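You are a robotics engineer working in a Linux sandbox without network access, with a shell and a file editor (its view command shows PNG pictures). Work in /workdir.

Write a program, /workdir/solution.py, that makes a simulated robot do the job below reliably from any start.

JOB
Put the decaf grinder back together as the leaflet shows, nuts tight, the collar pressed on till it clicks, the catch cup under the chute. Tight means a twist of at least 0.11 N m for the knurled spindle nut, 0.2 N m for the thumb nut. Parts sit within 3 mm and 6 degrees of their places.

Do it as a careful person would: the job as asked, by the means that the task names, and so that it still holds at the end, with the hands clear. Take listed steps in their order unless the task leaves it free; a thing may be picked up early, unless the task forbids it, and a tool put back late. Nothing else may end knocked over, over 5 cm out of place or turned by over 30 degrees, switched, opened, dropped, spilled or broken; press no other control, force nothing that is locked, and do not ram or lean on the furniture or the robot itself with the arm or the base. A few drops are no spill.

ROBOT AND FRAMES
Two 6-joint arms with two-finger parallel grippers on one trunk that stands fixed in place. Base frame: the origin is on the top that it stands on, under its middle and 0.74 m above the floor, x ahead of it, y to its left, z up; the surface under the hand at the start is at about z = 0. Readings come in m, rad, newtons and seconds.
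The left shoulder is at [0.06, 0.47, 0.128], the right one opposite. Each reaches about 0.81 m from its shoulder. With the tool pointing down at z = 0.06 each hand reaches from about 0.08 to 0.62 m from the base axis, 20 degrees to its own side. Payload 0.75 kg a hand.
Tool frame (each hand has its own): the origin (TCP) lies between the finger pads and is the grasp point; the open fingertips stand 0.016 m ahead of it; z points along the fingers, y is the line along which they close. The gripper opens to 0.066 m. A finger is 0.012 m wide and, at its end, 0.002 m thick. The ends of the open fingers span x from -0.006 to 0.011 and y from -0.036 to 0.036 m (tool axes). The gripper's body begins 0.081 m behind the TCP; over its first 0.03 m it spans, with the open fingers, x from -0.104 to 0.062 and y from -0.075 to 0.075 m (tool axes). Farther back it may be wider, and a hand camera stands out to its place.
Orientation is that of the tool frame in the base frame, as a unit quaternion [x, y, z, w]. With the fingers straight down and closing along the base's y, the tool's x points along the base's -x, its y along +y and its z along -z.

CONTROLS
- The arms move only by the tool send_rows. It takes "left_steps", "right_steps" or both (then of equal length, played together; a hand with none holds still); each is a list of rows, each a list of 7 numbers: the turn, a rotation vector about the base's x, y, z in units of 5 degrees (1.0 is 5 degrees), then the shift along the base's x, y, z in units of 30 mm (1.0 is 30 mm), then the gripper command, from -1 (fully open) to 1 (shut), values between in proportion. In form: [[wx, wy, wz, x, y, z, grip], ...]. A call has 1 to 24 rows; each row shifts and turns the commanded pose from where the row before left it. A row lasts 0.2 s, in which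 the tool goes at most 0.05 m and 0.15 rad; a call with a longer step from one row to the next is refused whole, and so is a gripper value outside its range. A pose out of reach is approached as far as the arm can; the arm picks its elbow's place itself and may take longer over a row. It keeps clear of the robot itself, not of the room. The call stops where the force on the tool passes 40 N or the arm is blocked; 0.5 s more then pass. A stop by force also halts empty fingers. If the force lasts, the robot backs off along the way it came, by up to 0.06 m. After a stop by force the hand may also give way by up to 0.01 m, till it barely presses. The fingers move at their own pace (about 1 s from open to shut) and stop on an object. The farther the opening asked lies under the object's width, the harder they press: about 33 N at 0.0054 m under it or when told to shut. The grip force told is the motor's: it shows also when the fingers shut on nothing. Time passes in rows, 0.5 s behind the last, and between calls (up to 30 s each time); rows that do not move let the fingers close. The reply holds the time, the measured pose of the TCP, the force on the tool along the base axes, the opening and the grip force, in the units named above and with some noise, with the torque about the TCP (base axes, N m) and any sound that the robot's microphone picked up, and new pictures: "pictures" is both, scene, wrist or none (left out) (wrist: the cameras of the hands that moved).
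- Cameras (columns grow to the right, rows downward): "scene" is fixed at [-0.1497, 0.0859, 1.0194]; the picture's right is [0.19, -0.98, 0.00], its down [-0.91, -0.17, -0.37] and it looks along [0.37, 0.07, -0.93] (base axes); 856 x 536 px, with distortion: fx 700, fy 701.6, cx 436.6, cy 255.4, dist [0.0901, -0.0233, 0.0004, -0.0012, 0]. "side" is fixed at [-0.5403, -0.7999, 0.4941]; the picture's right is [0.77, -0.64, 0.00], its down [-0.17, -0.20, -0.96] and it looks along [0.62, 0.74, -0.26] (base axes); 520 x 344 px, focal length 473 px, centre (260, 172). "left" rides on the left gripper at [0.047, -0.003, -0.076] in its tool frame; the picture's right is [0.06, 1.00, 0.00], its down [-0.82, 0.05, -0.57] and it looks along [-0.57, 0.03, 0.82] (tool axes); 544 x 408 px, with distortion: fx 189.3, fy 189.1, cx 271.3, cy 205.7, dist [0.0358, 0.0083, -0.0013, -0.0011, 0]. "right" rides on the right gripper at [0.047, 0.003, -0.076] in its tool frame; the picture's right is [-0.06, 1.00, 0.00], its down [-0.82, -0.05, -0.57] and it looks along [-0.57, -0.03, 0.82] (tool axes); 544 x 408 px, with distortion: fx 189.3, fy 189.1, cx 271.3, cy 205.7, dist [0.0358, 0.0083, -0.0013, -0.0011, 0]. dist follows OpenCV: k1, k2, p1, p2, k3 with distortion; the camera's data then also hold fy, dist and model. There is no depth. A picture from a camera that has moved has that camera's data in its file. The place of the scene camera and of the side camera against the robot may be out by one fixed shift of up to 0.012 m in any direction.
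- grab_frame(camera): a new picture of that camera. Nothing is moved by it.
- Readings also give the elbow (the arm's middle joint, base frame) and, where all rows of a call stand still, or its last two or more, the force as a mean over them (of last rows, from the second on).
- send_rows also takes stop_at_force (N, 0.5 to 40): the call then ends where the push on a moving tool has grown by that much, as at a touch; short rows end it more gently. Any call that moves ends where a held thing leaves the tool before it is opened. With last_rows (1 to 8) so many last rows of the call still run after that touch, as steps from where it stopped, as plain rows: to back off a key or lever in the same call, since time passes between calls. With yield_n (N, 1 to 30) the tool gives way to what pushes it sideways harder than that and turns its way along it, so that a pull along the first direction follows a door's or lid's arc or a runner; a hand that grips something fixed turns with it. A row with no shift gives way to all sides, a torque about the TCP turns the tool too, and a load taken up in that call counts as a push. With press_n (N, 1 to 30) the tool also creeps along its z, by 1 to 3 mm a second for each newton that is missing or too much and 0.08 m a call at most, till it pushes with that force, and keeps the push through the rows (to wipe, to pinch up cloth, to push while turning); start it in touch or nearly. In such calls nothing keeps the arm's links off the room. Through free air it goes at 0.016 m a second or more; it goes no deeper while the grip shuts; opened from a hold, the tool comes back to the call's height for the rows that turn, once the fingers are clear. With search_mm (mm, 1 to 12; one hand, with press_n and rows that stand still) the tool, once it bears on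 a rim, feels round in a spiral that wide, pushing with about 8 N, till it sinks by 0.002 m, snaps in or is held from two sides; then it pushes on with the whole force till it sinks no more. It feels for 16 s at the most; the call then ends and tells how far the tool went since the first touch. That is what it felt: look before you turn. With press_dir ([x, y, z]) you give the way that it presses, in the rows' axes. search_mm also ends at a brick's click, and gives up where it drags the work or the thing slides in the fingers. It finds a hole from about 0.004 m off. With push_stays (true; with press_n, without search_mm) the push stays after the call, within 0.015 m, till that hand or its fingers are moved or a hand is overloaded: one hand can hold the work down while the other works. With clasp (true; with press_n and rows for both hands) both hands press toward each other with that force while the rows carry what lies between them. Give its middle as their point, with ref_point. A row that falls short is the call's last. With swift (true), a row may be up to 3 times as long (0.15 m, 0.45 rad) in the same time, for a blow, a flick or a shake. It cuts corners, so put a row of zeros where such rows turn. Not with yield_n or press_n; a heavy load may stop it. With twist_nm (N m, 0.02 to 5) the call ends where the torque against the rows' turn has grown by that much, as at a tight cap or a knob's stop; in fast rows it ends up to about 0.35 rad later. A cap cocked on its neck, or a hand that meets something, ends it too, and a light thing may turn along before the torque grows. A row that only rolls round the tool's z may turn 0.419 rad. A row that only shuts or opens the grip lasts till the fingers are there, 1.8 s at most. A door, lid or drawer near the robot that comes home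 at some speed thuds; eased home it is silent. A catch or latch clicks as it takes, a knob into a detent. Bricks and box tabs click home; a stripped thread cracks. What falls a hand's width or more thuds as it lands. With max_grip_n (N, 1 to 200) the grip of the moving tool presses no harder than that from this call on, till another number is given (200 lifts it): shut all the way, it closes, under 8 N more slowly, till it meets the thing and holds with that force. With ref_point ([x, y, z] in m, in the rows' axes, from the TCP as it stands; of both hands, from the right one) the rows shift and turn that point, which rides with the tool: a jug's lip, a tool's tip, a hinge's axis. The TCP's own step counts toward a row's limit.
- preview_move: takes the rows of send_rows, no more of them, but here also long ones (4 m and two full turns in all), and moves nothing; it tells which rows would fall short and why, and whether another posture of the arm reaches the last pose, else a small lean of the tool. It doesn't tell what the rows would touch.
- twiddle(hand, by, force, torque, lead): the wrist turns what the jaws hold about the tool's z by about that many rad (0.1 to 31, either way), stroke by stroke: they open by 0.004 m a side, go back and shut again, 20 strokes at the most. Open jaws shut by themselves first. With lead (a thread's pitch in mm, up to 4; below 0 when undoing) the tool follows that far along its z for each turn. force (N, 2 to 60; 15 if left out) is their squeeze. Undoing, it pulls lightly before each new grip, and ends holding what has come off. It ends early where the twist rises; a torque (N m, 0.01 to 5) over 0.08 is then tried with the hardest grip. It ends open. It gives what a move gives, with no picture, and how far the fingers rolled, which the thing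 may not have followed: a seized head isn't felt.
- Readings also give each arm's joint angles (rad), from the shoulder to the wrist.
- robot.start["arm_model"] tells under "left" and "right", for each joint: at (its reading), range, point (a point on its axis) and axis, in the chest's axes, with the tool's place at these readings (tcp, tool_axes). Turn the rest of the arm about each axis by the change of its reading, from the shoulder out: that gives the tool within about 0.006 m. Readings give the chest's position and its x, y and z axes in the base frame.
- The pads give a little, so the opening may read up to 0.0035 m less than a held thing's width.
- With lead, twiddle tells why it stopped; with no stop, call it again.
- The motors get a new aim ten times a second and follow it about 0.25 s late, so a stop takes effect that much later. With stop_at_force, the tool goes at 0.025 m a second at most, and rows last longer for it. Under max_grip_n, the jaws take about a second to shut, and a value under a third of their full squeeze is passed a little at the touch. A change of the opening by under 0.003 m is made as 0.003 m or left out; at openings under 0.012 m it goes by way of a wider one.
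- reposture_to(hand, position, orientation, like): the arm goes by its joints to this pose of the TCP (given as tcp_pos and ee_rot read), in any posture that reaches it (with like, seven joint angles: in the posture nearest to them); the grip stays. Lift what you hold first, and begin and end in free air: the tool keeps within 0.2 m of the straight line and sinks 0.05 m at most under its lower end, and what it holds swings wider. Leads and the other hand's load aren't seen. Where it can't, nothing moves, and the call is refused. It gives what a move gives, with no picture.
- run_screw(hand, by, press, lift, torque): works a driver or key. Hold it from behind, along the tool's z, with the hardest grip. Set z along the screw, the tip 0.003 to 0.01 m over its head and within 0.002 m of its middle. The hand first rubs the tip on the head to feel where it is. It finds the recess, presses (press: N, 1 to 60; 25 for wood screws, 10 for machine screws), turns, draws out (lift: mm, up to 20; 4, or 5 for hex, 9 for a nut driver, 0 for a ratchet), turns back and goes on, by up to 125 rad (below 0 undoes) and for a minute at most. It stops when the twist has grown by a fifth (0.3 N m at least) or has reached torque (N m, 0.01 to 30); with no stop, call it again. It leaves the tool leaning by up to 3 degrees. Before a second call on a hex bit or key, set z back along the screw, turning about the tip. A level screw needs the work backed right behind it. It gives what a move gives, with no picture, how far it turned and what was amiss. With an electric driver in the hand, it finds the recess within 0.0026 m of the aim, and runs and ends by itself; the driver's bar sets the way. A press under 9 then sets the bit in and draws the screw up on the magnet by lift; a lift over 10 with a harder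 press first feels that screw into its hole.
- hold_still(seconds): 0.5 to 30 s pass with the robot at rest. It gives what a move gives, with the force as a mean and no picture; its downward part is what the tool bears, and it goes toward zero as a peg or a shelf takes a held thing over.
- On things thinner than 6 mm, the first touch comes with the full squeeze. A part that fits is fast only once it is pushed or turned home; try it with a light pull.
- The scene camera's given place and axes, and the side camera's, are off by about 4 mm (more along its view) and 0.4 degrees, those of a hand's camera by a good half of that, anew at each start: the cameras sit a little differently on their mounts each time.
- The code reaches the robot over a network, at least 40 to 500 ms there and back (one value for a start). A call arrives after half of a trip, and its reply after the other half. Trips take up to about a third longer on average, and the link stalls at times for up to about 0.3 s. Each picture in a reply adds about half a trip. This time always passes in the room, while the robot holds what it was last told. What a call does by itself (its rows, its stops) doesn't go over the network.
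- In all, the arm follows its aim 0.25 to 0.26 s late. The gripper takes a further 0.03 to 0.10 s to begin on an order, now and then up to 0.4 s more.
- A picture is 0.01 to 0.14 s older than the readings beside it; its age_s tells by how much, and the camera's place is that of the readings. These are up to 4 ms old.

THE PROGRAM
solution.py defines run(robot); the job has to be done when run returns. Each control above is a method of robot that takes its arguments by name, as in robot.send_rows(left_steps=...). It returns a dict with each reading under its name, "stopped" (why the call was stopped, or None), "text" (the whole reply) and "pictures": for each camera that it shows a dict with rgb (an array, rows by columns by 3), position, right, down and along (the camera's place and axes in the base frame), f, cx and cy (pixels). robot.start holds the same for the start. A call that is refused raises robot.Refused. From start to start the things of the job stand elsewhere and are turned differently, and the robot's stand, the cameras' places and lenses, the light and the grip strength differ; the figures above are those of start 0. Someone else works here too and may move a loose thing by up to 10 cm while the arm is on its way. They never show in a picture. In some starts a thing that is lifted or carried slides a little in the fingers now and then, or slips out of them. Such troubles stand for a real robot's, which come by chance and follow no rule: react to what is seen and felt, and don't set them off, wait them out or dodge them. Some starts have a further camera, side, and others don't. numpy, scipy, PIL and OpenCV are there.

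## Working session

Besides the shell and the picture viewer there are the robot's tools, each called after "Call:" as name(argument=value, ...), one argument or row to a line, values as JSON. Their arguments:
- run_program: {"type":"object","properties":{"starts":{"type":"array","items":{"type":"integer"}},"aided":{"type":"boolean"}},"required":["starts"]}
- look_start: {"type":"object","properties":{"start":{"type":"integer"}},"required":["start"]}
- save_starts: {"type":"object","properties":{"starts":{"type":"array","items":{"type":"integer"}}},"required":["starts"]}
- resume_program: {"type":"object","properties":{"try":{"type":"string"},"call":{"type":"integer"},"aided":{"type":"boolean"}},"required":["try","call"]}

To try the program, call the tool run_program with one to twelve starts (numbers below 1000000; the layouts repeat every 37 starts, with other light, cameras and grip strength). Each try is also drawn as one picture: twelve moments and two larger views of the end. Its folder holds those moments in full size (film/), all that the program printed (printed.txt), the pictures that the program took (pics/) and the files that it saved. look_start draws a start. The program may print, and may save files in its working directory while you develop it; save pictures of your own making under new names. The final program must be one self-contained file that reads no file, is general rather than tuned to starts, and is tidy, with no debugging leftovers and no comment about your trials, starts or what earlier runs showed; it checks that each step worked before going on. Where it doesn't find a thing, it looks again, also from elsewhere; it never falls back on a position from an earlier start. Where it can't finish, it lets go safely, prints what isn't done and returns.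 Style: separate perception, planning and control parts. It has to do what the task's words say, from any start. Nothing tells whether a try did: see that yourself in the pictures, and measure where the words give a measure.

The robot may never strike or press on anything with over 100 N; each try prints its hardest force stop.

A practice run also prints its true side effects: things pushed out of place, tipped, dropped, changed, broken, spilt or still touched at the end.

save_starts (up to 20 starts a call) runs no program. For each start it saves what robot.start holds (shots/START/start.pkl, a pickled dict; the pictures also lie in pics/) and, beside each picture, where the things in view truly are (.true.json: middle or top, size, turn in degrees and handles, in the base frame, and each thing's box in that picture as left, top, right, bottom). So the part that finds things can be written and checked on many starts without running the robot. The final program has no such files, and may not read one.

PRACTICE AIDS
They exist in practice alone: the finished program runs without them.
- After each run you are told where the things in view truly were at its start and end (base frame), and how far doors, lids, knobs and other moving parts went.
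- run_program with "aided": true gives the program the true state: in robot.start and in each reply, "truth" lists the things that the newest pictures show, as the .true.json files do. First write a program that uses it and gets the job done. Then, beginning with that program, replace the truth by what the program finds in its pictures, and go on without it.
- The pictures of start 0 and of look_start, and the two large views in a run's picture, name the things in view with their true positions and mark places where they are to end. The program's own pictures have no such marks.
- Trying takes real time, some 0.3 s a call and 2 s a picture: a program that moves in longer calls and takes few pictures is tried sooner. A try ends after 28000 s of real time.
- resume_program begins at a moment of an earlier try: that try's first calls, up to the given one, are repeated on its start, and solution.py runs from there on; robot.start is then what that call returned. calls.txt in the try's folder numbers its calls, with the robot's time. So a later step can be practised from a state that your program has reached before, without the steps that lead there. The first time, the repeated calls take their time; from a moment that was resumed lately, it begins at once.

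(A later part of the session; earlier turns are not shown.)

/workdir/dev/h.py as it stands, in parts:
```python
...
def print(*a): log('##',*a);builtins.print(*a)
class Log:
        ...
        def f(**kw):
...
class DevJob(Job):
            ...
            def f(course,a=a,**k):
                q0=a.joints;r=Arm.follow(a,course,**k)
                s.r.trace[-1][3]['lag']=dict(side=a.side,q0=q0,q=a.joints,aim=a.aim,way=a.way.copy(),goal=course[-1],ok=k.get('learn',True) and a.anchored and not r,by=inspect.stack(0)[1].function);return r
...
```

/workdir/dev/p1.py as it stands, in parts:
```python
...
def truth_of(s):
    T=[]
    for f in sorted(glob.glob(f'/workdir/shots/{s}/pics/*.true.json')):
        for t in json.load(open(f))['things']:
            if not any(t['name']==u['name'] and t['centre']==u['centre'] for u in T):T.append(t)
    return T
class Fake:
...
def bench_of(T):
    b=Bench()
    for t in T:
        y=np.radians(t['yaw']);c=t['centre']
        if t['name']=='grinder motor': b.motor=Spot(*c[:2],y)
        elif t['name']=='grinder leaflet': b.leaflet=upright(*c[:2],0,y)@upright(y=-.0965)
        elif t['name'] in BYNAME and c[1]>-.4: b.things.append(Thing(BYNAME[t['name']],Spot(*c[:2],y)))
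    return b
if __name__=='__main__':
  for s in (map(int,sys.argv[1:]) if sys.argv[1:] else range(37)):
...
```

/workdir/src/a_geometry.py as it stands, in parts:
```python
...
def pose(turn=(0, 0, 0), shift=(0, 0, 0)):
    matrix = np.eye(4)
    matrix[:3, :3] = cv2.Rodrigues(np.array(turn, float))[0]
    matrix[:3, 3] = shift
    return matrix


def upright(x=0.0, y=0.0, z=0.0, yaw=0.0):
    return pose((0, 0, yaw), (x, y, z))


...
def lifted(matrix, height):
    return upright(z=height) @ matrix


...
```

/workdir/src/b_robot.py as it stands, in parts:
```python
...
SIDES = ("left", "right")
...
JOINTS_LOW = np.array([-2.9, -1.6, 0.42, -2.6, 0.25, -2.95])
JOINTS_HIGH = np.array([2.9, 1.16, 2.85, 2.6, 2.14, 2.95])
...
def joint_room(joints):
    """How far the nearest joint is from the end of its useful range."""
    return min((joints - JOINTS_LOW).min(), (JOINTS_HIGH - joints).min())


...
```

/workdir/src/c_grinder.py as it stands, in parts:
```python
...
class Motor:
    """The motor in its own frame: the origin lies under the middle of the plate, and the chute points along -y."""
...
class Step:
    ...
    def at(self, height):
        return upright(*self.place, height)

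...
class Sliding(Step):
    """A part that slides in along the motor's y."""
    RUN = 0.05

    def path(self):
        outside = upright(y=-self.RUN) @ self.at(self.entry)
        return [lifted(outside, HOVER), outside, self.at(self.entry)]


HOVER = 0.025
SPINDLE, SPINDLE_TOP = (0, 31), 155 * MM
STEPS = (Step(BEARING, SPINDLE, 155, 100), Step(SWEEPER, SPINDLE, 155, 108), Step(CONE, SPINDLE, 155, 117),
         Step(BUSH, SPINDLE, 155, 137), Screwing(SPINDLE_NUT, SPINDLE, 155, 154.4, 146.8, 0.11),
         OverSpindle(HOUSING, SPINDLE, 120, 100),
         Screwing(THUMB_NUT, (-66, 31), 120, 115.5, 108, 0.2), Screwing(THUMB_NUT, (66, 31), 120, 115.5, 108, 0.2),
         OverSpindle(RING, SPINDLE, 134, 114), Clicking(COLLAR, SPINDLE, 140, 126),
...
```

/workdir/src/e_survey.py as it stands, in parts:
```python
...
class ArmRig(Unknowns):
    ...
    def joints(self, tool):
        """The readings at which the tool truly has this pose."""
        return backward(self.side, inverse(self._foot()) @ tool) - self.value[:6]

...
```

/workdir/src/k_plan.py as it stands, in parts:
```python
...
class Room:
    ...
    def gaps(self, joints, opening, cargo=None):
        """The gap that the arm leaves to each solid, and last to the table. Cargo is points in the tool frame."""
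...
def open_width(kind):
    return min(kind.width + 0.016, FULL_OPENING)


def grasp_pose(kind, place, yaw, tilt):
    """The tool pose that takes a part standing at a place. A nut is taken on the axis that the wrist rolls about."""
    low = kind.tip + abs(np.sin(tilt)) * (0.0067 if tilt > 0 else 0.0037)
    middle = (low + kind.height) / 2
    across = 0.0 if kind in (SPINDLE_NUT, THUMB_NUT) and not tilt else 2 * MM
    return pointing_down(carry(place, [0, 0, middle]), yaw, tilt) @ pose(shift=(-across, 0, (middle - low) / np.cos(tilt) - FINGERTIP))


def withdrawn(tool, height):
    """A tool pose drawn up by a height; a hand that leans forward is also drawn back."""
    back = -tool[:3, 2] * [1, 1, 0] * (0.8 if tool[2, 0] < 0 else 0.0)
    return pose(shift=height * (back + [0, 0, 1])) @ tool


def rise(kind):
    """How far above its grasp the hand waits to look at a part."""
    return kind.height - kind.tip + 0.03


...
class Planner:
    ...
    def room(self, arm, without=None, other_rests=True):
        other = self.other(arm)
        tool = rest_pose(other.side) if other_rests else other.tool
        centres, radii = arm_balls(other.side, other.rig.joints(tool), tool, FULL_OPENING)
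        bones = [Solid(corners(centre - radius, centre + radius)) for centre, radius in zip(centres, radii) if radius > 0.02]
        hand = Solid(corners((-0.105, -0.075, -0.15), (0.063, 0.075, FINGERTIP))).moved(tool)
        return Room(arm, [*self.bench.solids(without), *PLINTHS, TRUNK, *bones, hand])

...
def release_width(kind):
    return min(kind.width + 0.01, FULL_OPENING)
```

```bash
cd /workdir && python3 - <<'E'
p='src/c_grinder.py';s=open(p).read()
a=s.index('    RUN = 0.05');b=s.index('HOVER = 0.025')
s=s[:a]+'''    RUN = 0.027

    def path(self):
        outside = upright(y=-self.RUN) @ self.at(self.entry)
        return [lifted(outside, Motor.body[1, 2]), outside, self.at(self.entry)]


'''+s[b:]
open(p,'w').write(s)
E
cd dev; cat > p3.py <<'E'
from p1 import *
def diag(room,names,cands,opening,top=4):
    R=[]
    for tag,tools in cands:
        w=[]
        for t in tools:
            q=room.arm.rig.joints(t);g=room.gaps(q,opening);w.append((min(g.min(),joint_room(q)*.1),names[g.argmin()] if g.min()<joint_room(q)*.1 else 'joint%d'%np.argmin(np.minimum(q-JOINTS_LOW,JOINTS_HIGH-q))))
        R.append((min(w)[0],tag,min(w)[1],w.index(min(w))))
    for r in sorted(R,reverse=True)[:top]: print('   ',room.arm.side,f'{r[0]*1000:.1f}',r[1:])
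def names_of(b,without=None):
    n=[t.kind.name for t in b.things if t is not without for _ in t.kind.solids]+['plate','body','chute','spindle','stud','stud','rails']+['F'+s.kind.name for s in b.fitted for _ in s.kind.solids]
    return n+(['leaflet'] if b.leaflet is not None else [])+['plinth']*4+['trunk']+['other']*14+['table']
if __name__=='__main__':
  for s in (7,10,16,17,27,36,15):
    b=bench_of(truth_of(s));b.things=[];b.fitted=list(STEPS[:-1]);arms={h:Fake(h) for h in SIDES};P=Planner(b,arms);st=STEPS[-1];print(s,b.motor.value)
    for h in SIDES:
        path=[b.motor.pose()@p for p in st.path()]
        diag(P.room(arms[h]),names_of(b),[((round(y-b.motor.value[2],2),t),[grasp_pose(CUP,p,y,t) for p in path]) for y in b.motor.value[2]+P.YAWS for t in P.TILTS+(-.75,-.9,1.1,1.3)],release_width(CUP),3)
  for s,k in ((12,SWEEPER),(16,HOPPER)):
    b=bench_of(truth_of(s));b.fitted=list(STEPS[:[t.kind for t in STEPS].index(k)]);b.things=[t for t in b.things if t.kind not in [f.kind for f in b.fitted]];th=[t for t in b.things if t.kind is k][0];P=Planner(b,arms);print(s,k.name,th.spot.value)
    for h in SIDES:
        diag(P.room(arms[h],th),names_of(b,th),[((round(y,2),t),[g:=grasp_pose(k,th.spot.pose(),y,t),withdrawn(g,rise(k))]) for y in (P.YAWS if k is HOPPER else th.spot.value[2]+np.arange(4)*np.pi/2) for t in P.TILTS+(-.75,-.9,1.1,1.3)],open_width(k),3)
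E
python3 p3.py
```

```text
7 [0.41 0.12 1.55]
    left -8.3 ((np.float64(-0.52), -0.4), 'body', 2)
    left -8.9 ((np.float64(2.62), 0.6), 'leaflet', 1)
    left -9.4 ((np.float64(2.62), 0.4), 'body', 2)
    right -22.4 ((np.float64(2.88), 0.4), 'joint2', 0)
    right -22.4 ((np.float64(2.88), 0.2), 'joint2', 0)
    right -22.4 ((np.float64(2.88), 0.0), 'joint2', 0)
10 [0.39 0.15 1.66]
    left 1.9 ((np.float64(2.09), 0.6), 'leaflet', 1)
    left -0.8 ((np.float64(2.36), 0.6), 'body', 2)
    left -3.4 ((np.float64(2.36), 0.4), 'body', 2)
    right -22.4 ((np.float64(2.88), 0.6), 'joint2', 0)
    right -22.4 ((np.float64(2.88), 0.4), 'joint2', 0)
    right -22.4 ((np.float64(2.88), 0.2), 'joint2', 0)
16 [ 0.2   0.06 -1.54]
    left -4.3 ((np.float64(0.52), 0.9), 'body', 2)
    left -4.7 ((np.float64(-2.62), -0.9), 'body', 2)
    left -5.9 ((np.float64(0.52), 1.1), 'body', 2)
    right -12.9 ((np.float64(2.36), 0.2), 'trunk', 0)
    right -13.7 ((np.float64(0.52), 0.2), 'Fbean hopper', 2)
    right -15.3 ((np.float64(-2.09), 0.0), 'Fgrind collar', 2)
17 [0.36 0.18 1.48]
    left 6.8 ((np.float64(2.09), 0.6), 'Fknobbed lid', 2)
    left -0.8 ((np.float64(2.36), 0.6), 'body', 2)
    left -1.6 ((np.float64(2.36), 0.75), 'leaflet', 1)
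    right -22.4 ((np.float64(2.88), 0.4), 'joint2', 0)
    right -22.4 ((np.float64(2.88), 0.2), 'joint2', 0)
    right -22.4 ((np.float64(2.88), 0.0), 'joint2', 0)
27 [0.37 0.18 1.43]
    left 5.8 ((np.float64(2.09), 0.6), 'joint4', 0)
    left -0.8 ((np.float64(2.36), 0.6), 'body', 2)
    left -3.3 ((np.float64(-1.31), -0.2), 'Fknobbed lid', 2)
    right -22.4 ((np.float64(2.88), 0.4), 'joint2', 0)
    right -22.4 ((np.float64(2.88), 0.2), 'joint2', 0)
    right -22.4 ((np.float64(2.88), 0.0), 'joint2', 0)
36 [0.39 0.1  1.48]
    left -5.4 ((np.float64(2.62), 0.75), 'body', 2)
    left -6.9 ((np.float64(2.62), 0.6), 'body', 2)
    left -7.6 ((np.float64(-0.52), -0.6), 'leaflet', 1)
    right -15.2 ((np.float64(0.26), 1.1), 'body', 2)
    right -22.4 ((np.float64(2.88), 0.2), 'joint2', 0)
    right -22.4 ((np.float64(2.09), 0.6), 'joint2', 0)
15 [0.39 0.07 1.9 ]
    left 7.4 ((np.float64(2.09), 0.75), 'body', 2)
    left 6.8 ((np.float64(2.09), 0.6), 'Fknobbed lid', 2)
    left 6.5 ((np.float64(-1.05), -0.4), 'body', 2)
    right -24.4 ((np.float64(0.0), 0.75), 'body', 2)
    right -24.4 ((np.float64(-0.26), 0.75), 'body', 2)
    right -25.1 ((np.float64(2.88), -0.75), 'body', 2)
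12 sweeper [0.19 0.41 2.86]
    left -0.2 ((np.float64(4.43), 0.6), 'plinth', 0)
    left -0.2 ((np.float64(7.57), -0.4), 'plinth', 0)
    left -0.2 ((np.float64(4.43), 0.4), 'plinth', 0)
    right -22.4 ((np.float64(7.57), 0.9), 'joint2', 0)
    right -22.4 ((np.float64(7.57), 0.75), 'joint2', 0)
    right -22.4 ((np.float64(7.57), 0.6), 'joint2', 0)
16 bean hopper [ 0.64  0.02 -2.43]
    left -7.2 ((np.float64(0.0), 1.1), 'leaflet', 0)
    left -9.6 ((np.float64(0.0), 1.3), 'joint1', 0)
    left -22.4 ((np.float64(2.88), 0.6), 'joint2', 0)
    right 6.2 ((np.float64(0.52), 1.1), 'joint4', 1)
    right 1.6 ((np.float64(1.05), 1.1), 'joint1', 0)
    right -2.1 ((np.float64(0.52), 1.3), 'joint4', 0)
```

```bash
cd /workdir; ls; ls src dev; wc -l src/*.py; cat dev/mk.sh
```

```text
dev
pics
runs
shots
solution.py
src
start0
dev:
S.pkl
V.pkl
V2.pkl
ba.py
c1.py
d1.py
d2.py
d3.py
d4.pkl
d4.py
d5.py
d6.py
d7.py
dlib.py
e1.py
e2.py
e3.py
e4.py
e5.py
geo.py
h.py
k1.py
k2.py
k3.py
k4.py
k5.py
k6.py
k7.py
k8.py
kin.py
l1.py
lib.py
mk.sh
mont.py
p1.py
p2.py
p3.py
q1.py
r.py
sba.py
show.py
t1.py
t10.py
t11.py
t12.py
t13.py
t14.py
t15.py
t16.py
t17.py
t18.out
t18.py
t19.py
t2.py
t3.py
t4.py
t5.py
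t6.py
t7.py
t8.py
t9.py
tr.py
tr2.py
v
x0.py
x1.py
x2.py
x3.py
x4.py
x5.py
x6.py
x7.py
x8.py
x9.py
xlib.py

src:
a_geometry.py
b_robot.py
c_grinder.py
d_fit.py
e_survey.py
f_overhead.py
g_bench.py
k_plan.py
m_arm.py
p_job.py
z_run.py
  135 src/a_geometry.py
  107 src/b_robot.py
  231 src/c_grinder.py
  167 src/d_fit.py
  132 src/e_survey.py
  127 src/f_overhead.py
  135 src/g_bench.py
  283 src/k_plan.py
  317 src/m_arm.py
  389 src/p_job.py
   11 src/z_run.py
 2034 total
#!/bin/bash
# mk.sh [dev files...] : builds solution.py
cd /workdir; cat src/[a-y]_*.py > solution.py; for f in "$@"; do cat $f >> solution.py; done; python3 -m py_compile solution.py && rm -rf __pycache__
```

```bash
cd /workdir; cat src/a_geometry.py src/b_robot.py src/c_grinder.py
```

```text
"""Put the decaf grinder back together as its leaflet shows.

The file has six parts: geometry, the models of robot and grinder, perception, planning, control, and the job.
Lengths are in metres and poses are 4 x 4 matrices. A twist is a turn (rotation vector) followed by a shift.
"""
from copy import copy
from dataclasses import dataclass
from itertools import product

import cv2
import numpy as np
from scipy.linalg import block_diag
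from scipy.optimize import linear_sum_assignment
from scipy.spatial import ConvexHull
from scipy.spatial.transform import Rotation

MM = 0.001
DOWN = np.array([0.0, 0.0, -1.0])


class Stuck(Exception):
    """The job cannot go on."""


class Mishap(Exception):
    """A try at a step has failed, and the step has to begin again."""


class Slipped(Mishap):
    """A part has left the fingers."""


# ======================================================================================================================
# Geometry
# ======================================================================================================================

def pose(turn=(0, 0, 0), shift=(0, 0, 0)):
    matrix = np.eye(4)
    matrix[:3, :3] = cv2.Rodrigues(np.array(turn, float))[0]
    matrix[:3, 3] = shift
    return matrix


def upright(x=0.0, y=0.0, z=0.0, yaw=0.0):
    return pose((0, 0, yaw), (x, y, z))


def twisted(twist):
    return pose(twist[:3], twist[3:])


def inverse(matrix):
    result = np.eye(4)
    result[:3, :3] = matrix[:3, :3].T
    result[:3, 3] = -matrix[:3, :3].T @ matrix[:3, 3]
    return result


def carry(matrix, points):
    return np.asarray(points, float) @ matrix[:3, :3].T + matrix[:3, 3]


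def turn_of(rotation):
    return Rotation.from_matrix(rotation[:3, :3]).as_rotvec()


def twist_between(first, second):
    """The twist, in the axes of the first pose, that leads to the second."""
    step = inverse(first) @ second
    return np.r_[turn_of(step), step[:3, 3]]


def adjoint(matrix):
    """Maps small twists in the axes of a pose to twists in the axes of its parent."""
    result = np.zeros((6, 6))
    result[:3, :3] = result[3:, 3:] = matrix[:3, :3]
    result[3:, :3] = np.cross(matrix[:3, 3], matrix[:3, :3].T).T
    return result


def lifted(matrix, height):
    return upright(z=height) @ matrix


def heading(vector):
    return np.arctan2(vector[1], vector[0])


def wrapped(angle, period=2 * np.pi):
    return (angle + period / 2) % period - period / 2


def gap(first, second):
    """Distance between two places, seen from above."""
    return np.hypot(first[0] - second[0], first[1] - second[1])


def circle(radius, z=0.0, count=12, centre=(0.0, 0.0)):
    angles = np.arange(count) * 2 * np.pi / count
    return np.c_[centre[0] + radius * np.cos(angles), centre[1] + radius * np.sin(angles), np.full(count, z)]


def corners(low, high):
    return np.array(list(product(*zip(low, high))), float)


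class Solid:
    """A convex body, given by its corners."""

    def __init__(self, points, margin=0.0):
        self.points = np.asarray(points, float)
        planes = np.unique(ConvexHull(self.points).equations.round(7), axis=0)
        self.normals, self.offsets = planes[:, :3], planes[:, 3] - margin

    def moved(self, place):
        solid = copy(self)
        solid.points, solid.normals = carry(place, self.points), self.normals @ place[:3, :3].T
        solid.offsets = self.offsets - solid.normals @ place[:3, 3]
        return solid

    def gap(self, point):
        return (self.normals @ point + self.offsets).max()

    def hides(self, eye, points):
        """Which of the points the eye cannot see past this body."""
        start = self.normals @ eye + self.offsets
        slope = (points - eye) @ self.normals.T
        crossing = -start / np.where(np.abs(slope) < 1e-12, 1e-12, slope)
        enters = np.where(slope < 0, crossing, 0).max(axis=1)
        leaves = np.where(slope >= 0, crossing, 1).min(axis=1)
        return enters < np.minimum(leaves, 1) - 1e-3


def cylinder(radius, height, margin=0.0):
    return Solid(np.r_[circle(1.02 * radius), circle(1.02 * radius, height)], margin)


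# ======================================================================================================================
# Model of the robot
# ======================================================================================================================

SIDES = ("left", "right")
MIRROR = {"left": -1.0, "right": 1.0}
SHOULDER = {"left": np.array([0.06, 0.47, 0.128]), "right": np.array([0.06, -0.47, 0.128])}
UPPER_ARM, FOREARM, HAND = np.array([0.05955, 0.0, 0.3]), 0.3, 0.1997
JOINTS_LOW = np.array([-2.9, -1.6, 0.42, -2.6, 0.25, -2.95])
JOINTS_HIGH = np.array([2.9, 1.16, 2.85, 2.6, 2.14, 2.95])
FULL_OPENING = 0.066
FINGERTIP = 16.3 * MM
FINGER = np.array([[8.68, 0.15, 16.35], [-1.75, 0.13, 16.34], [19.82, 24.1, -38.91], [-25.17, 6.2, -53.72],
                   [-1.7, 2.0, 16.3], [8.7, 2.0, 16.3], [-27.0, 28.0, -54.0], [21.0, 42.0, -60.0],
                   [-28.0, 42.0, -78.0], [21.0, 42.0, -78.0], [-28.0, 8.0, -78.0], [10.0, 12.0, -78.0]]) * MM
FINGER_SOLID = Solid(FINGER, margin=1.2 * MM)


def camera_mount(side):
    """Where a hand's camera is meant to sit in the tool frame."""
    roll = np.radians(90 + 3.46 * MIRROR[side])
    return pose((0, 0, roll), (47.0 * MM, 2.82 * MM * MIRROR[side], -76.0 * MM)) @ pose((np.radians(-35.13), 0, 0))


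def finger_poses(opening):
    """The frames of both fingers in the tool frame; the second is mirrored."""
    return [np.diag([1.0, sign, 1.0, 1.0]) @ upright(y=opening / 2) for sign in (1, -1)]


def links(side, joints):
    """The frame of each joint of an arm, and last the tool's."""
    mirror = MIRROR[side]
    steps = [((0, 0, mirror * joints[0]), SHOULDER[side]), ((0, joints[1], 0), (0, 0, 0)),
             ((0, joints[2], 0), UPPER_ARM), ((0, 0, mirror * joints[3]), (0, 0, FOREARM)),
             ((0, joints[4], 0), (0, 0, 0)), ((0, 0, mirror * joints[5]), (0, 0, 0)), ((0, 0, 0), (0, 0, HAND))]
    frames = [np.eye(4)]
    for turn, shift in steps:
        frames.append(frames[-1] @ pose(turn, shift))
    return frames[1:]


def forward(side, joints):
    return links(side, joints)[-1]


def joint_twists(side, joints):
    """The tool's pose, and the twist in its own axes that each joint gives it."""
    *frames, tool = links(side, joints)
    axes = np.array([frame[:3, 1] if k in (1, 2, 4) else MIRROR[side] * frame[:3, 2] for k, frame in enumerate(frames)])
    shifts = np.cross(axes, [tool[:3, 3] - frame[:3, 3] for frame in frames])
    return tool, np.vstack([(axes @ tool[:3, :3]).T, (shifts @ tool[:3, :3]).T])


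def backward(side, tool):
    """The joint angles, elbow up, that give a tool pose; the arm is stretched where it is too short."""
    wrist = tool[:3, 3] - HAND * tool[:3, 2] - SHOULDER[side]
    upper, kink = np.linalg.norm(UPPER_ARM), np.arctan2(UPPER_ARM[0], UPPER_ARM[2])
    bend = np.arccos(np.clip((wrist @ wrist - upper ** 2 - FOREARM ** 2) / (2 * upper * FOREARM), -1, 1))
    lean = np.arctan2(np.hypot(*wrist[:2]), wrist[2]) - np.arctan2(FOREARM * np.sin(bend), upper + FOREARM * np.cos(bend))
    hand = (pose((0, 0, heading(wrist))) @ pose((0, lean + bend, 0)))[:3, :3].T @ tool[:3, :3]
    mirror = MIRROR[side]
    return np.array([mirror * heading(wrist), lean - kink, bend + kink, mirror * np.arctan2(hand[1, 2], hand[0, 2]),
                     np.arccos(np.clip(hand[2, 2], -1, 1)), mirror * np.arctan2(hand[2, 1], -hand[2, 0])])


def joint_room(joints):
    """How far the nearest joint is from the end of its useful range."""
    return min((joints - JOINTS_LOW).min(), (JOINTS_HIGH - joints).min())


def pointing_down(place, yaw=0.0, tilt=0.0):
    """A tool pose. The camera looks along the heading yaw; tilt swings the fingers forward that way."""
    return pose((0, 0, yaw), place) @ pose((0, np.pi - tilt, 0))


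def box_points(low, high, spacing=0.018):
    """Points on the faces of a box."""
    points = np.array(list(product(*[np.linspace(a, b, 2 + int((b - a) / spacing)) for a, b in zip(low, high)])))
    return points[((points == low) | (points == high)).any(axis=1)]


def finger_points():
    heights = np.array([11, 3, -6, -17, -30, -45, -60, -76])
    back, front, outside = (np.interp(-heights, (-16.3, 39, 60), sizes)
                            for sizes in ((-1.8, -22, -28), (8.7, 20, 21), (2, 24, 42)))
    return np.array([[a + share * (b - a), y, z] for a, b, outer, z in zip(back, front, outside, heights)
                     for share in (0, 0.5, 1) for y in (0, outer)]) * MM


HAND_BOXES = np.array([[[-38, -75, -150], [38, 75, -80]], [[30, -22, -110], [63, 22, -66]],
                       [[-105, -26, -150], [-38, 26, -92]]]) * MM
HAND_POINTS, FINGER_POINTS = np.concatenate([box_points(*box) for box in HAND_BOXES]), finger_points()
PLINTHS = [solid.moved(upright(*SHOULDER[side][:2])) for side in SIDES
           for solid in (cylinder(0.108, 0.02), cylinder(0.062, 0.17))]
TRUNK = cylinder(0.055, 1.0)


def arm_balls(side, joints, tool, opening):
    """Centres and radii of balls that cover an arm, with the room that each of its parts needs."""
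    frames = links(side, joints)
    shoulder, elbow, wrist = (frames[k][:3, 3] for k in (1, 2, 4))
    bones = np.r_[np.linspace(shoulder, elbow, 6)[4:], np.linspace(elbow, wrist, 9), np.linspace(wrist, tool[:3, 3], 9)[1:3]]
    fingers = np.concatenate([carry(tool @ frame, FINGER_POINTS) for frame in finger_poses(opening)])
    return (np.r_[bones, carry(tool, HAND_POINTS), fingers],
            np.repeat([0.05, 0.007, 0.0025], [len(bones), len(HAND_POINTS), len(fingers)]))


# ======================================================================================================================
# Model of the grinder
# ======================================================================================================================

def rim(radius, z, centre=(0.0, 0.0)):
    """Points and tangents of a level circle; a negative radius gives the edge of a hole."""
    points = circle(abs(radius), z, int(np.clip(abs(radius) / (0.35 * MM), 16, 56)), centre)
    tangents = np.cross([0, 0, 1], points - [*centre, z]) / radius
    return points, tangents


def line(start, end, count):
    start, end = np.array(start, float), np.array(end, float)
    points = start + ((np.arange(count) + 0.5) / count)[:, None] * (end - start)
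    return points, np.tile((end - start) / np.linalg.norm(end - start), (count, 1))


def strip(start, end, width, count):
    """Both long edges of a level strip."""
    start, end = np.array(start, float), np.array(end, float)
    across = np.cross(end - start, [0, 0, 1]) * width / 2 / np.linalg.norm(end - start)
    return joined([line(start + across, end + across, count), line(end - across, start - across, count)])


def joined(edges):
    return tuple(np.concatenate(column) for column in zip(*edges))


def chosen(edges, keep):
    return edges[0][keep], edges[1][keep]


def box_outline(low, high, rounding, eye, axes):
    """Those edges of a rounded box, along the given axes, that stand against the background for this eye."""
    low, high = np.array(low) + rounding, np.array(high) - rounding
    edges = [(np.zeros((0, 3)), np.zeros((0, 3)))]
    for axis, first, second in product(axes, (-1, 1), (-1, 1)):
        across, signs = [(axis + 1) % 3, (axis + 2) % 3], np.array([first, second])
        start = low.copy()
        start[across] = np.where(signs > 0, high[across], low[across])
        toward = (eye - start)[across] * signs
        options = wrapped(heading(toward) + np.array([-1, 1]) * np.arccos(min(1, rounding / np.hypot(*toward))))
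        angle = options[np.abs(options - np.pi / 4).argmin()]
        if 0.1 < angle < np.pi / 2 - 0.1:
            outward = np.zeros(3)
            outward[across] = signs * [np.cos(angle), np.sin(angle)]
            ends = [start + rounding * outward, start + rounding * outward + np.eye(3)[axis] * (high - low)[axis]]
            order = 1 if np.cross(ends[1] - ends[0], eye - start) @ outward > 0 else -1
            edges.append(line(*ends[::order], max(4, int((high - low)[axis] / (8 * MM)))))
    return joined(edges)


class Motor:
    """The motor in its own frame: the origin lies under the middle of the plate, and the chute points along -y."""
    plate = np.array([[-94.8, -90.6, 0.0], [94.8, 90.6, 13.4]]) * MM
    body = np.array([[-87.4, -18.5, 0.0], [87.4, 85.6, 100.0]]) * MM
    plate_rounding, body_rounding = 6.6 * MM, 8.9 * MM
    spindle = np.array([0.0, 31.0, 154.1]) * MM
    stud = np.array([66.0, 31.0, 119.3]) * MM
    spindle_tip, stud_tip = 3.2 * MM, 3.1 * MM
    rail_end = np.array([29.4, -73.0, 19.0]) * MM
    rail_width = 3.65 * MM
    cup_stop = -24.0 * MM
    tint = (-0.35, -0.36, -0.41)
    chute = np.array([[-8.0, -50.0, 77.0], [8.0, -18.0, 100.0]]) * MM
    blocks = [Solid(corners(*body), 2 * MM), Solid(corners(*chute), 2 * MM)]

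    def __init__(self):
        self.bare_posts = [self.spindle, self.stud, self.stud * [-1, 1, 1]]
        self.solids = [Solid(corners(*box)) for box in (self.plate, self.body, self.chute)]
        self.solids += [cylinder(4 * MM, post[2] + MM).moved(upright(*post[:2])) for post in self.bare_posts]
        self.solids.append(Solid(corners(self.rail_end * [-1.07, 1, 0], self.rail_end * [1.07, 0, 1])))

    def edges(self, eye):
        rails = [strip(end, [end[0], self.cup_stop - 3 * MM, end[2]], self.rail_width, 8)
                 for end in (self.rail_end, self.rail_end * [-1, 1, 1])]
        low = joined([box_outline(*self.plate, self.plate_rounding, eye, (0, 1)), *rails])
        edges = [chosen(low, ~np.any([block.hides(eye, low[0]) for block in self.blocks], axis=0))]
        body = box_outline(*self.body, self.body_rounding, eye, (0, 1, 2))
        behind = body[0] + (body[0] - eye) * ((body[0][:, 2] - self.plate[1, 2]) / (eye[2] - body[0][:, 2]))[:, None]
        edges.append(chosen(body, (np.abs(behind[:, :2]) > self.plate[1, :2] + 4 * MM).any(axis=1)))
        for post in self.bare_posts:
            tip = rim(self.stud_tip if post[0] else self.spindle_tip, post[2], post[:2])
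            edges.append(chosen(tip, (tip[0] - post) @ (eye - post) < 0.06 * self.stud_tip * np.linalg.norm(eye - post)))
        return joined(edges)


class Leaflet:
    """The leaflet stands like a tent. The origin lies under the middle of its face's foot, and y points behind it."""
    width, height, lean, depth = 0.42, 0.265, 0.152, 0.193
    tint = (0.45, -0.27, -0.37)
    solid = Solid([[x, *corner] for x, corner in product((-width / 2, width / 2), ((0, 0), (lean, height), (depth, 0)))])


class Fingers:
    """The edges of both fingers that the hand's own camera sees against the room."""

    def __init__(self, opening):
        tip, heel, front, back = FINGER[:4]
        one = joined([line(tip + 0.03 * (front - tip), tip + 0.7 * (front - tip), 16),
                      line(heel + 0.15 * (tip - heel), heel + 0.85 * (tip - heel), 6),
                      line(heel + 0.8 * (back - heel), heel + 0.03 * (back - heel), 16)])
        self.outline = joined([(carry(frame, one[0]), one[1] @ frame[:3, :3] * frame[1, 1])
                               for frame in finger_poses(opening)])

    def edges(self, _eye):
        return self.outline


class Kind:
    """A kind of loose part, standing upright on its own origin. Lengths are given in millimetres.

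    rims: the radius and height of each edge that shows from above, the top's outer edge first.
    grip: its width where it is held, and the height of the fingertips then.
    tint: the colour of its top, as Overhead measures it.
    """
    period = None

    def __init__(self, name, radius, height, rims, grip, tint):
        self.name, self.radius, self.height = name, radius * MM, height * MM
        self.rims = np.array(rims) * MM
        self.width, self.tip = np.array(grip) * MM
        self.tint = tint
        self.outline = joined([rim(*each) for each in self.rims] + self.details())
        self.crown = cylinder(self.rims[0, 0], self.rims[0, 1], margin=0.5 * MM)
        self.solids = [cylinder(self.radius, self.height)]

    def details(self):
        return []

    def edges(self, eye):
        points = self.outline[0]
        return chosen(self.outline, (points[:, 2] > self.rims[0, 1] - MM) | ~self.crown.hides(eye, points))


class Housing(Kind):
    period = np.pi
    ear = np.array([66.0, 12.0, 8.0]) * MM

    def __init__(self, *sizes):
        super().__init__(*sizes)
        reach, radius, height = self.ear
        self.solids.append(Solid(corners((-reach - radius, -radius, 0), (reach + radius, radius, height))))

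    def details(self):
        reach, radius, height = self.ear
        edges = []
        for x in (-reach, reach):
            eye = rim(radius, height, (x, 0))
            edges += [rim(-4.25 * MM, height, (x, 0)), chosen(eye, np.abs(eye[0][:, 0]) > reach - 0.7 * radius)]
        return edges


class Sweeper(Kind):
    period = np.pi / 2

    def details(self):
        return [strip(end * [0.6, 0.6, 1], end, 2.5 * MM, 5) for end in circle(16.5 * MM, self.height, 4)]


BEARING = Kind("brass bearing", 10.5, 8, [(10.35, 8), (-4.23, 8)], (21, 1.2), (0, -0.07, 0.41))
SWEEPER = Sweeper("sweeper", 17.4, 9, [(7.57, 9), (-4.19, 9), (17.35, 2.6)], (34.6, 1.0), (0.35, -0.27, -0.38))
CONE = Kind("cone burr", 17.3, 20, [(8.94, 20), (-4.27, 20)], (34.6, 0.8), (-0.14, -0.24, -0.39))
BUSH = Kind("red bush", 8.8, 9, [(8.56, 9), (-4.22, 9)], (17.4, 1.2), (-0.46, 0.42, -0.3))
SPINDLE_NUT = Kind("knurled spindle nut", 10.6, 12, [(10.6, 12), (-4.0, 12)], (20.6, 2.0), (-0.76, -0.18, -0.32))
HOUSING = Housing("burr housing", 28.6, 34, [(28.47, 34), (-24.88, 34)], (57, 16), (0.04, -0.22, -0.34))
THUMB_NUT = Kind("thumb nut", 12.7, 14, [(12.63, 14), (-3.9, 14)], (25, 2.5), (0.1, -0.05, 0.43))
RING = Kind("ring burr", 24.2, 28, [(23.9, 28), (-18.2, 28)], (48, 20.5), (0, -0.24, -0.41))
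COLLAR = Kind("grind collar", 32.7, 30, [(26.0, 30), (-20.1, 30), (32.7, 18.4)], (52, 21), (-0.58, -0.23, -0.41))
HOPPER = Kind("bean hopper", 29, 75, [(29.0, 75), (-26.15, 75)], (58, 52), (-0.13, 0.16, 0.22))
LID = Kind("knobbed lid", 29.2, 28, [(9.7, 27), (29.25, 8.7)], (20, 15), (-0.63, -0.28, -0.47))
CUP = Kind("catch cup", 26, 58, [(25.15, 57)], (51, 33), (0, -0.24, -0.37))
KINDS = (BEARING, SWEEPER, CONE, BUSH, SPINDLE_NUT, HOUSING, THUMB_NUT, RING, COLLAR, HOPPER, LID, CUP)


class Step:
    """A step of the leaflet: where a part goes in the motor's frame. Lengths are given in millimetres.

    entry and seat: the heights of the part's foot where it first meets what it goes on, and where it is home.
    """

    def __init__(self, kind, place, entry, seat):
        self.kind, self.place, self.entry, self.seat = kind, np.array(place) * MM, entry * MM, seat * MM

    def at(self, height):
        return upright(*self.place, height)

    def path(self):
        """The part's poses, from where it hovers in free air to where the fingers let go."""
        return [self.at(self.entry + HOVER), self.at(self.entry), self.at(self.seat)]


class OverSpindle(Step):
    """A part that has to pass over the spindle before it meets its seat."""

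    def path(self):
        return [self.at(max(self.entry, SPINDLE_TOP + 4 * MM) + HOVER), self.at(self.entry), self.at(self.seat)]


class Screwing(Step):
    """A nut. Its thread begins at the height start, and it has to end with the given twist."""
    PITCH, LIFT = 1.25 * MM, 1.5 * MM

    def __init__(self, kind, place, entry, start, seat, twist):
        super().__init__(kind, place, entry, seat)
        self.start, self.twist = start * MM, twist


class Clicking(OverSpindle):
    """A part that is pressed home."""


class Sliding(Step):
    """A part that slides in along the motor's y."""
    RUN = 0.027

    def path(self):
        outside = upright(y=-self.RUN) @ self.at(self.entry)
        return [lifted(outside, Motor.body[1, 2]), outside, self.at(self.entry)]


HOVER = 0.025
SPINDLE, SPINDLE_TOP = (0, 31), 155 * MM
STEPS = (Step(BEARING, SPINDLE, 155, 100), Step(SWEEPER, SPINDLE, 155, 108), Step(CONE, SPINDLE, 155, 117),
         Step(BUSH, SPINDLE, 155, 137), Screwing(SPINDLE_NUT, SPINDLE, 155, 154.4, 146.8, 0.11),
         OverSpindle(HOUSING, SPINDLE, 120, 100),
         Screwing(THUMB_NUT, (-66, 31), 120, 115.5, 108, 0.2), Screwing(THUMB_NUT, (66, 31), 120, 115.5, 108, 0.2),
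         OverSpindle(RING, SPINDLE, 134, 114), Clicking(COLLAR, SPINDLE, 140, 126),
         OverSpindle(HOPPER, SPINDLE, 156, 145), Step(LID, SPINDLE, 220, 213), Sliding(CUP, (0, -54.5), 15, 12))
```

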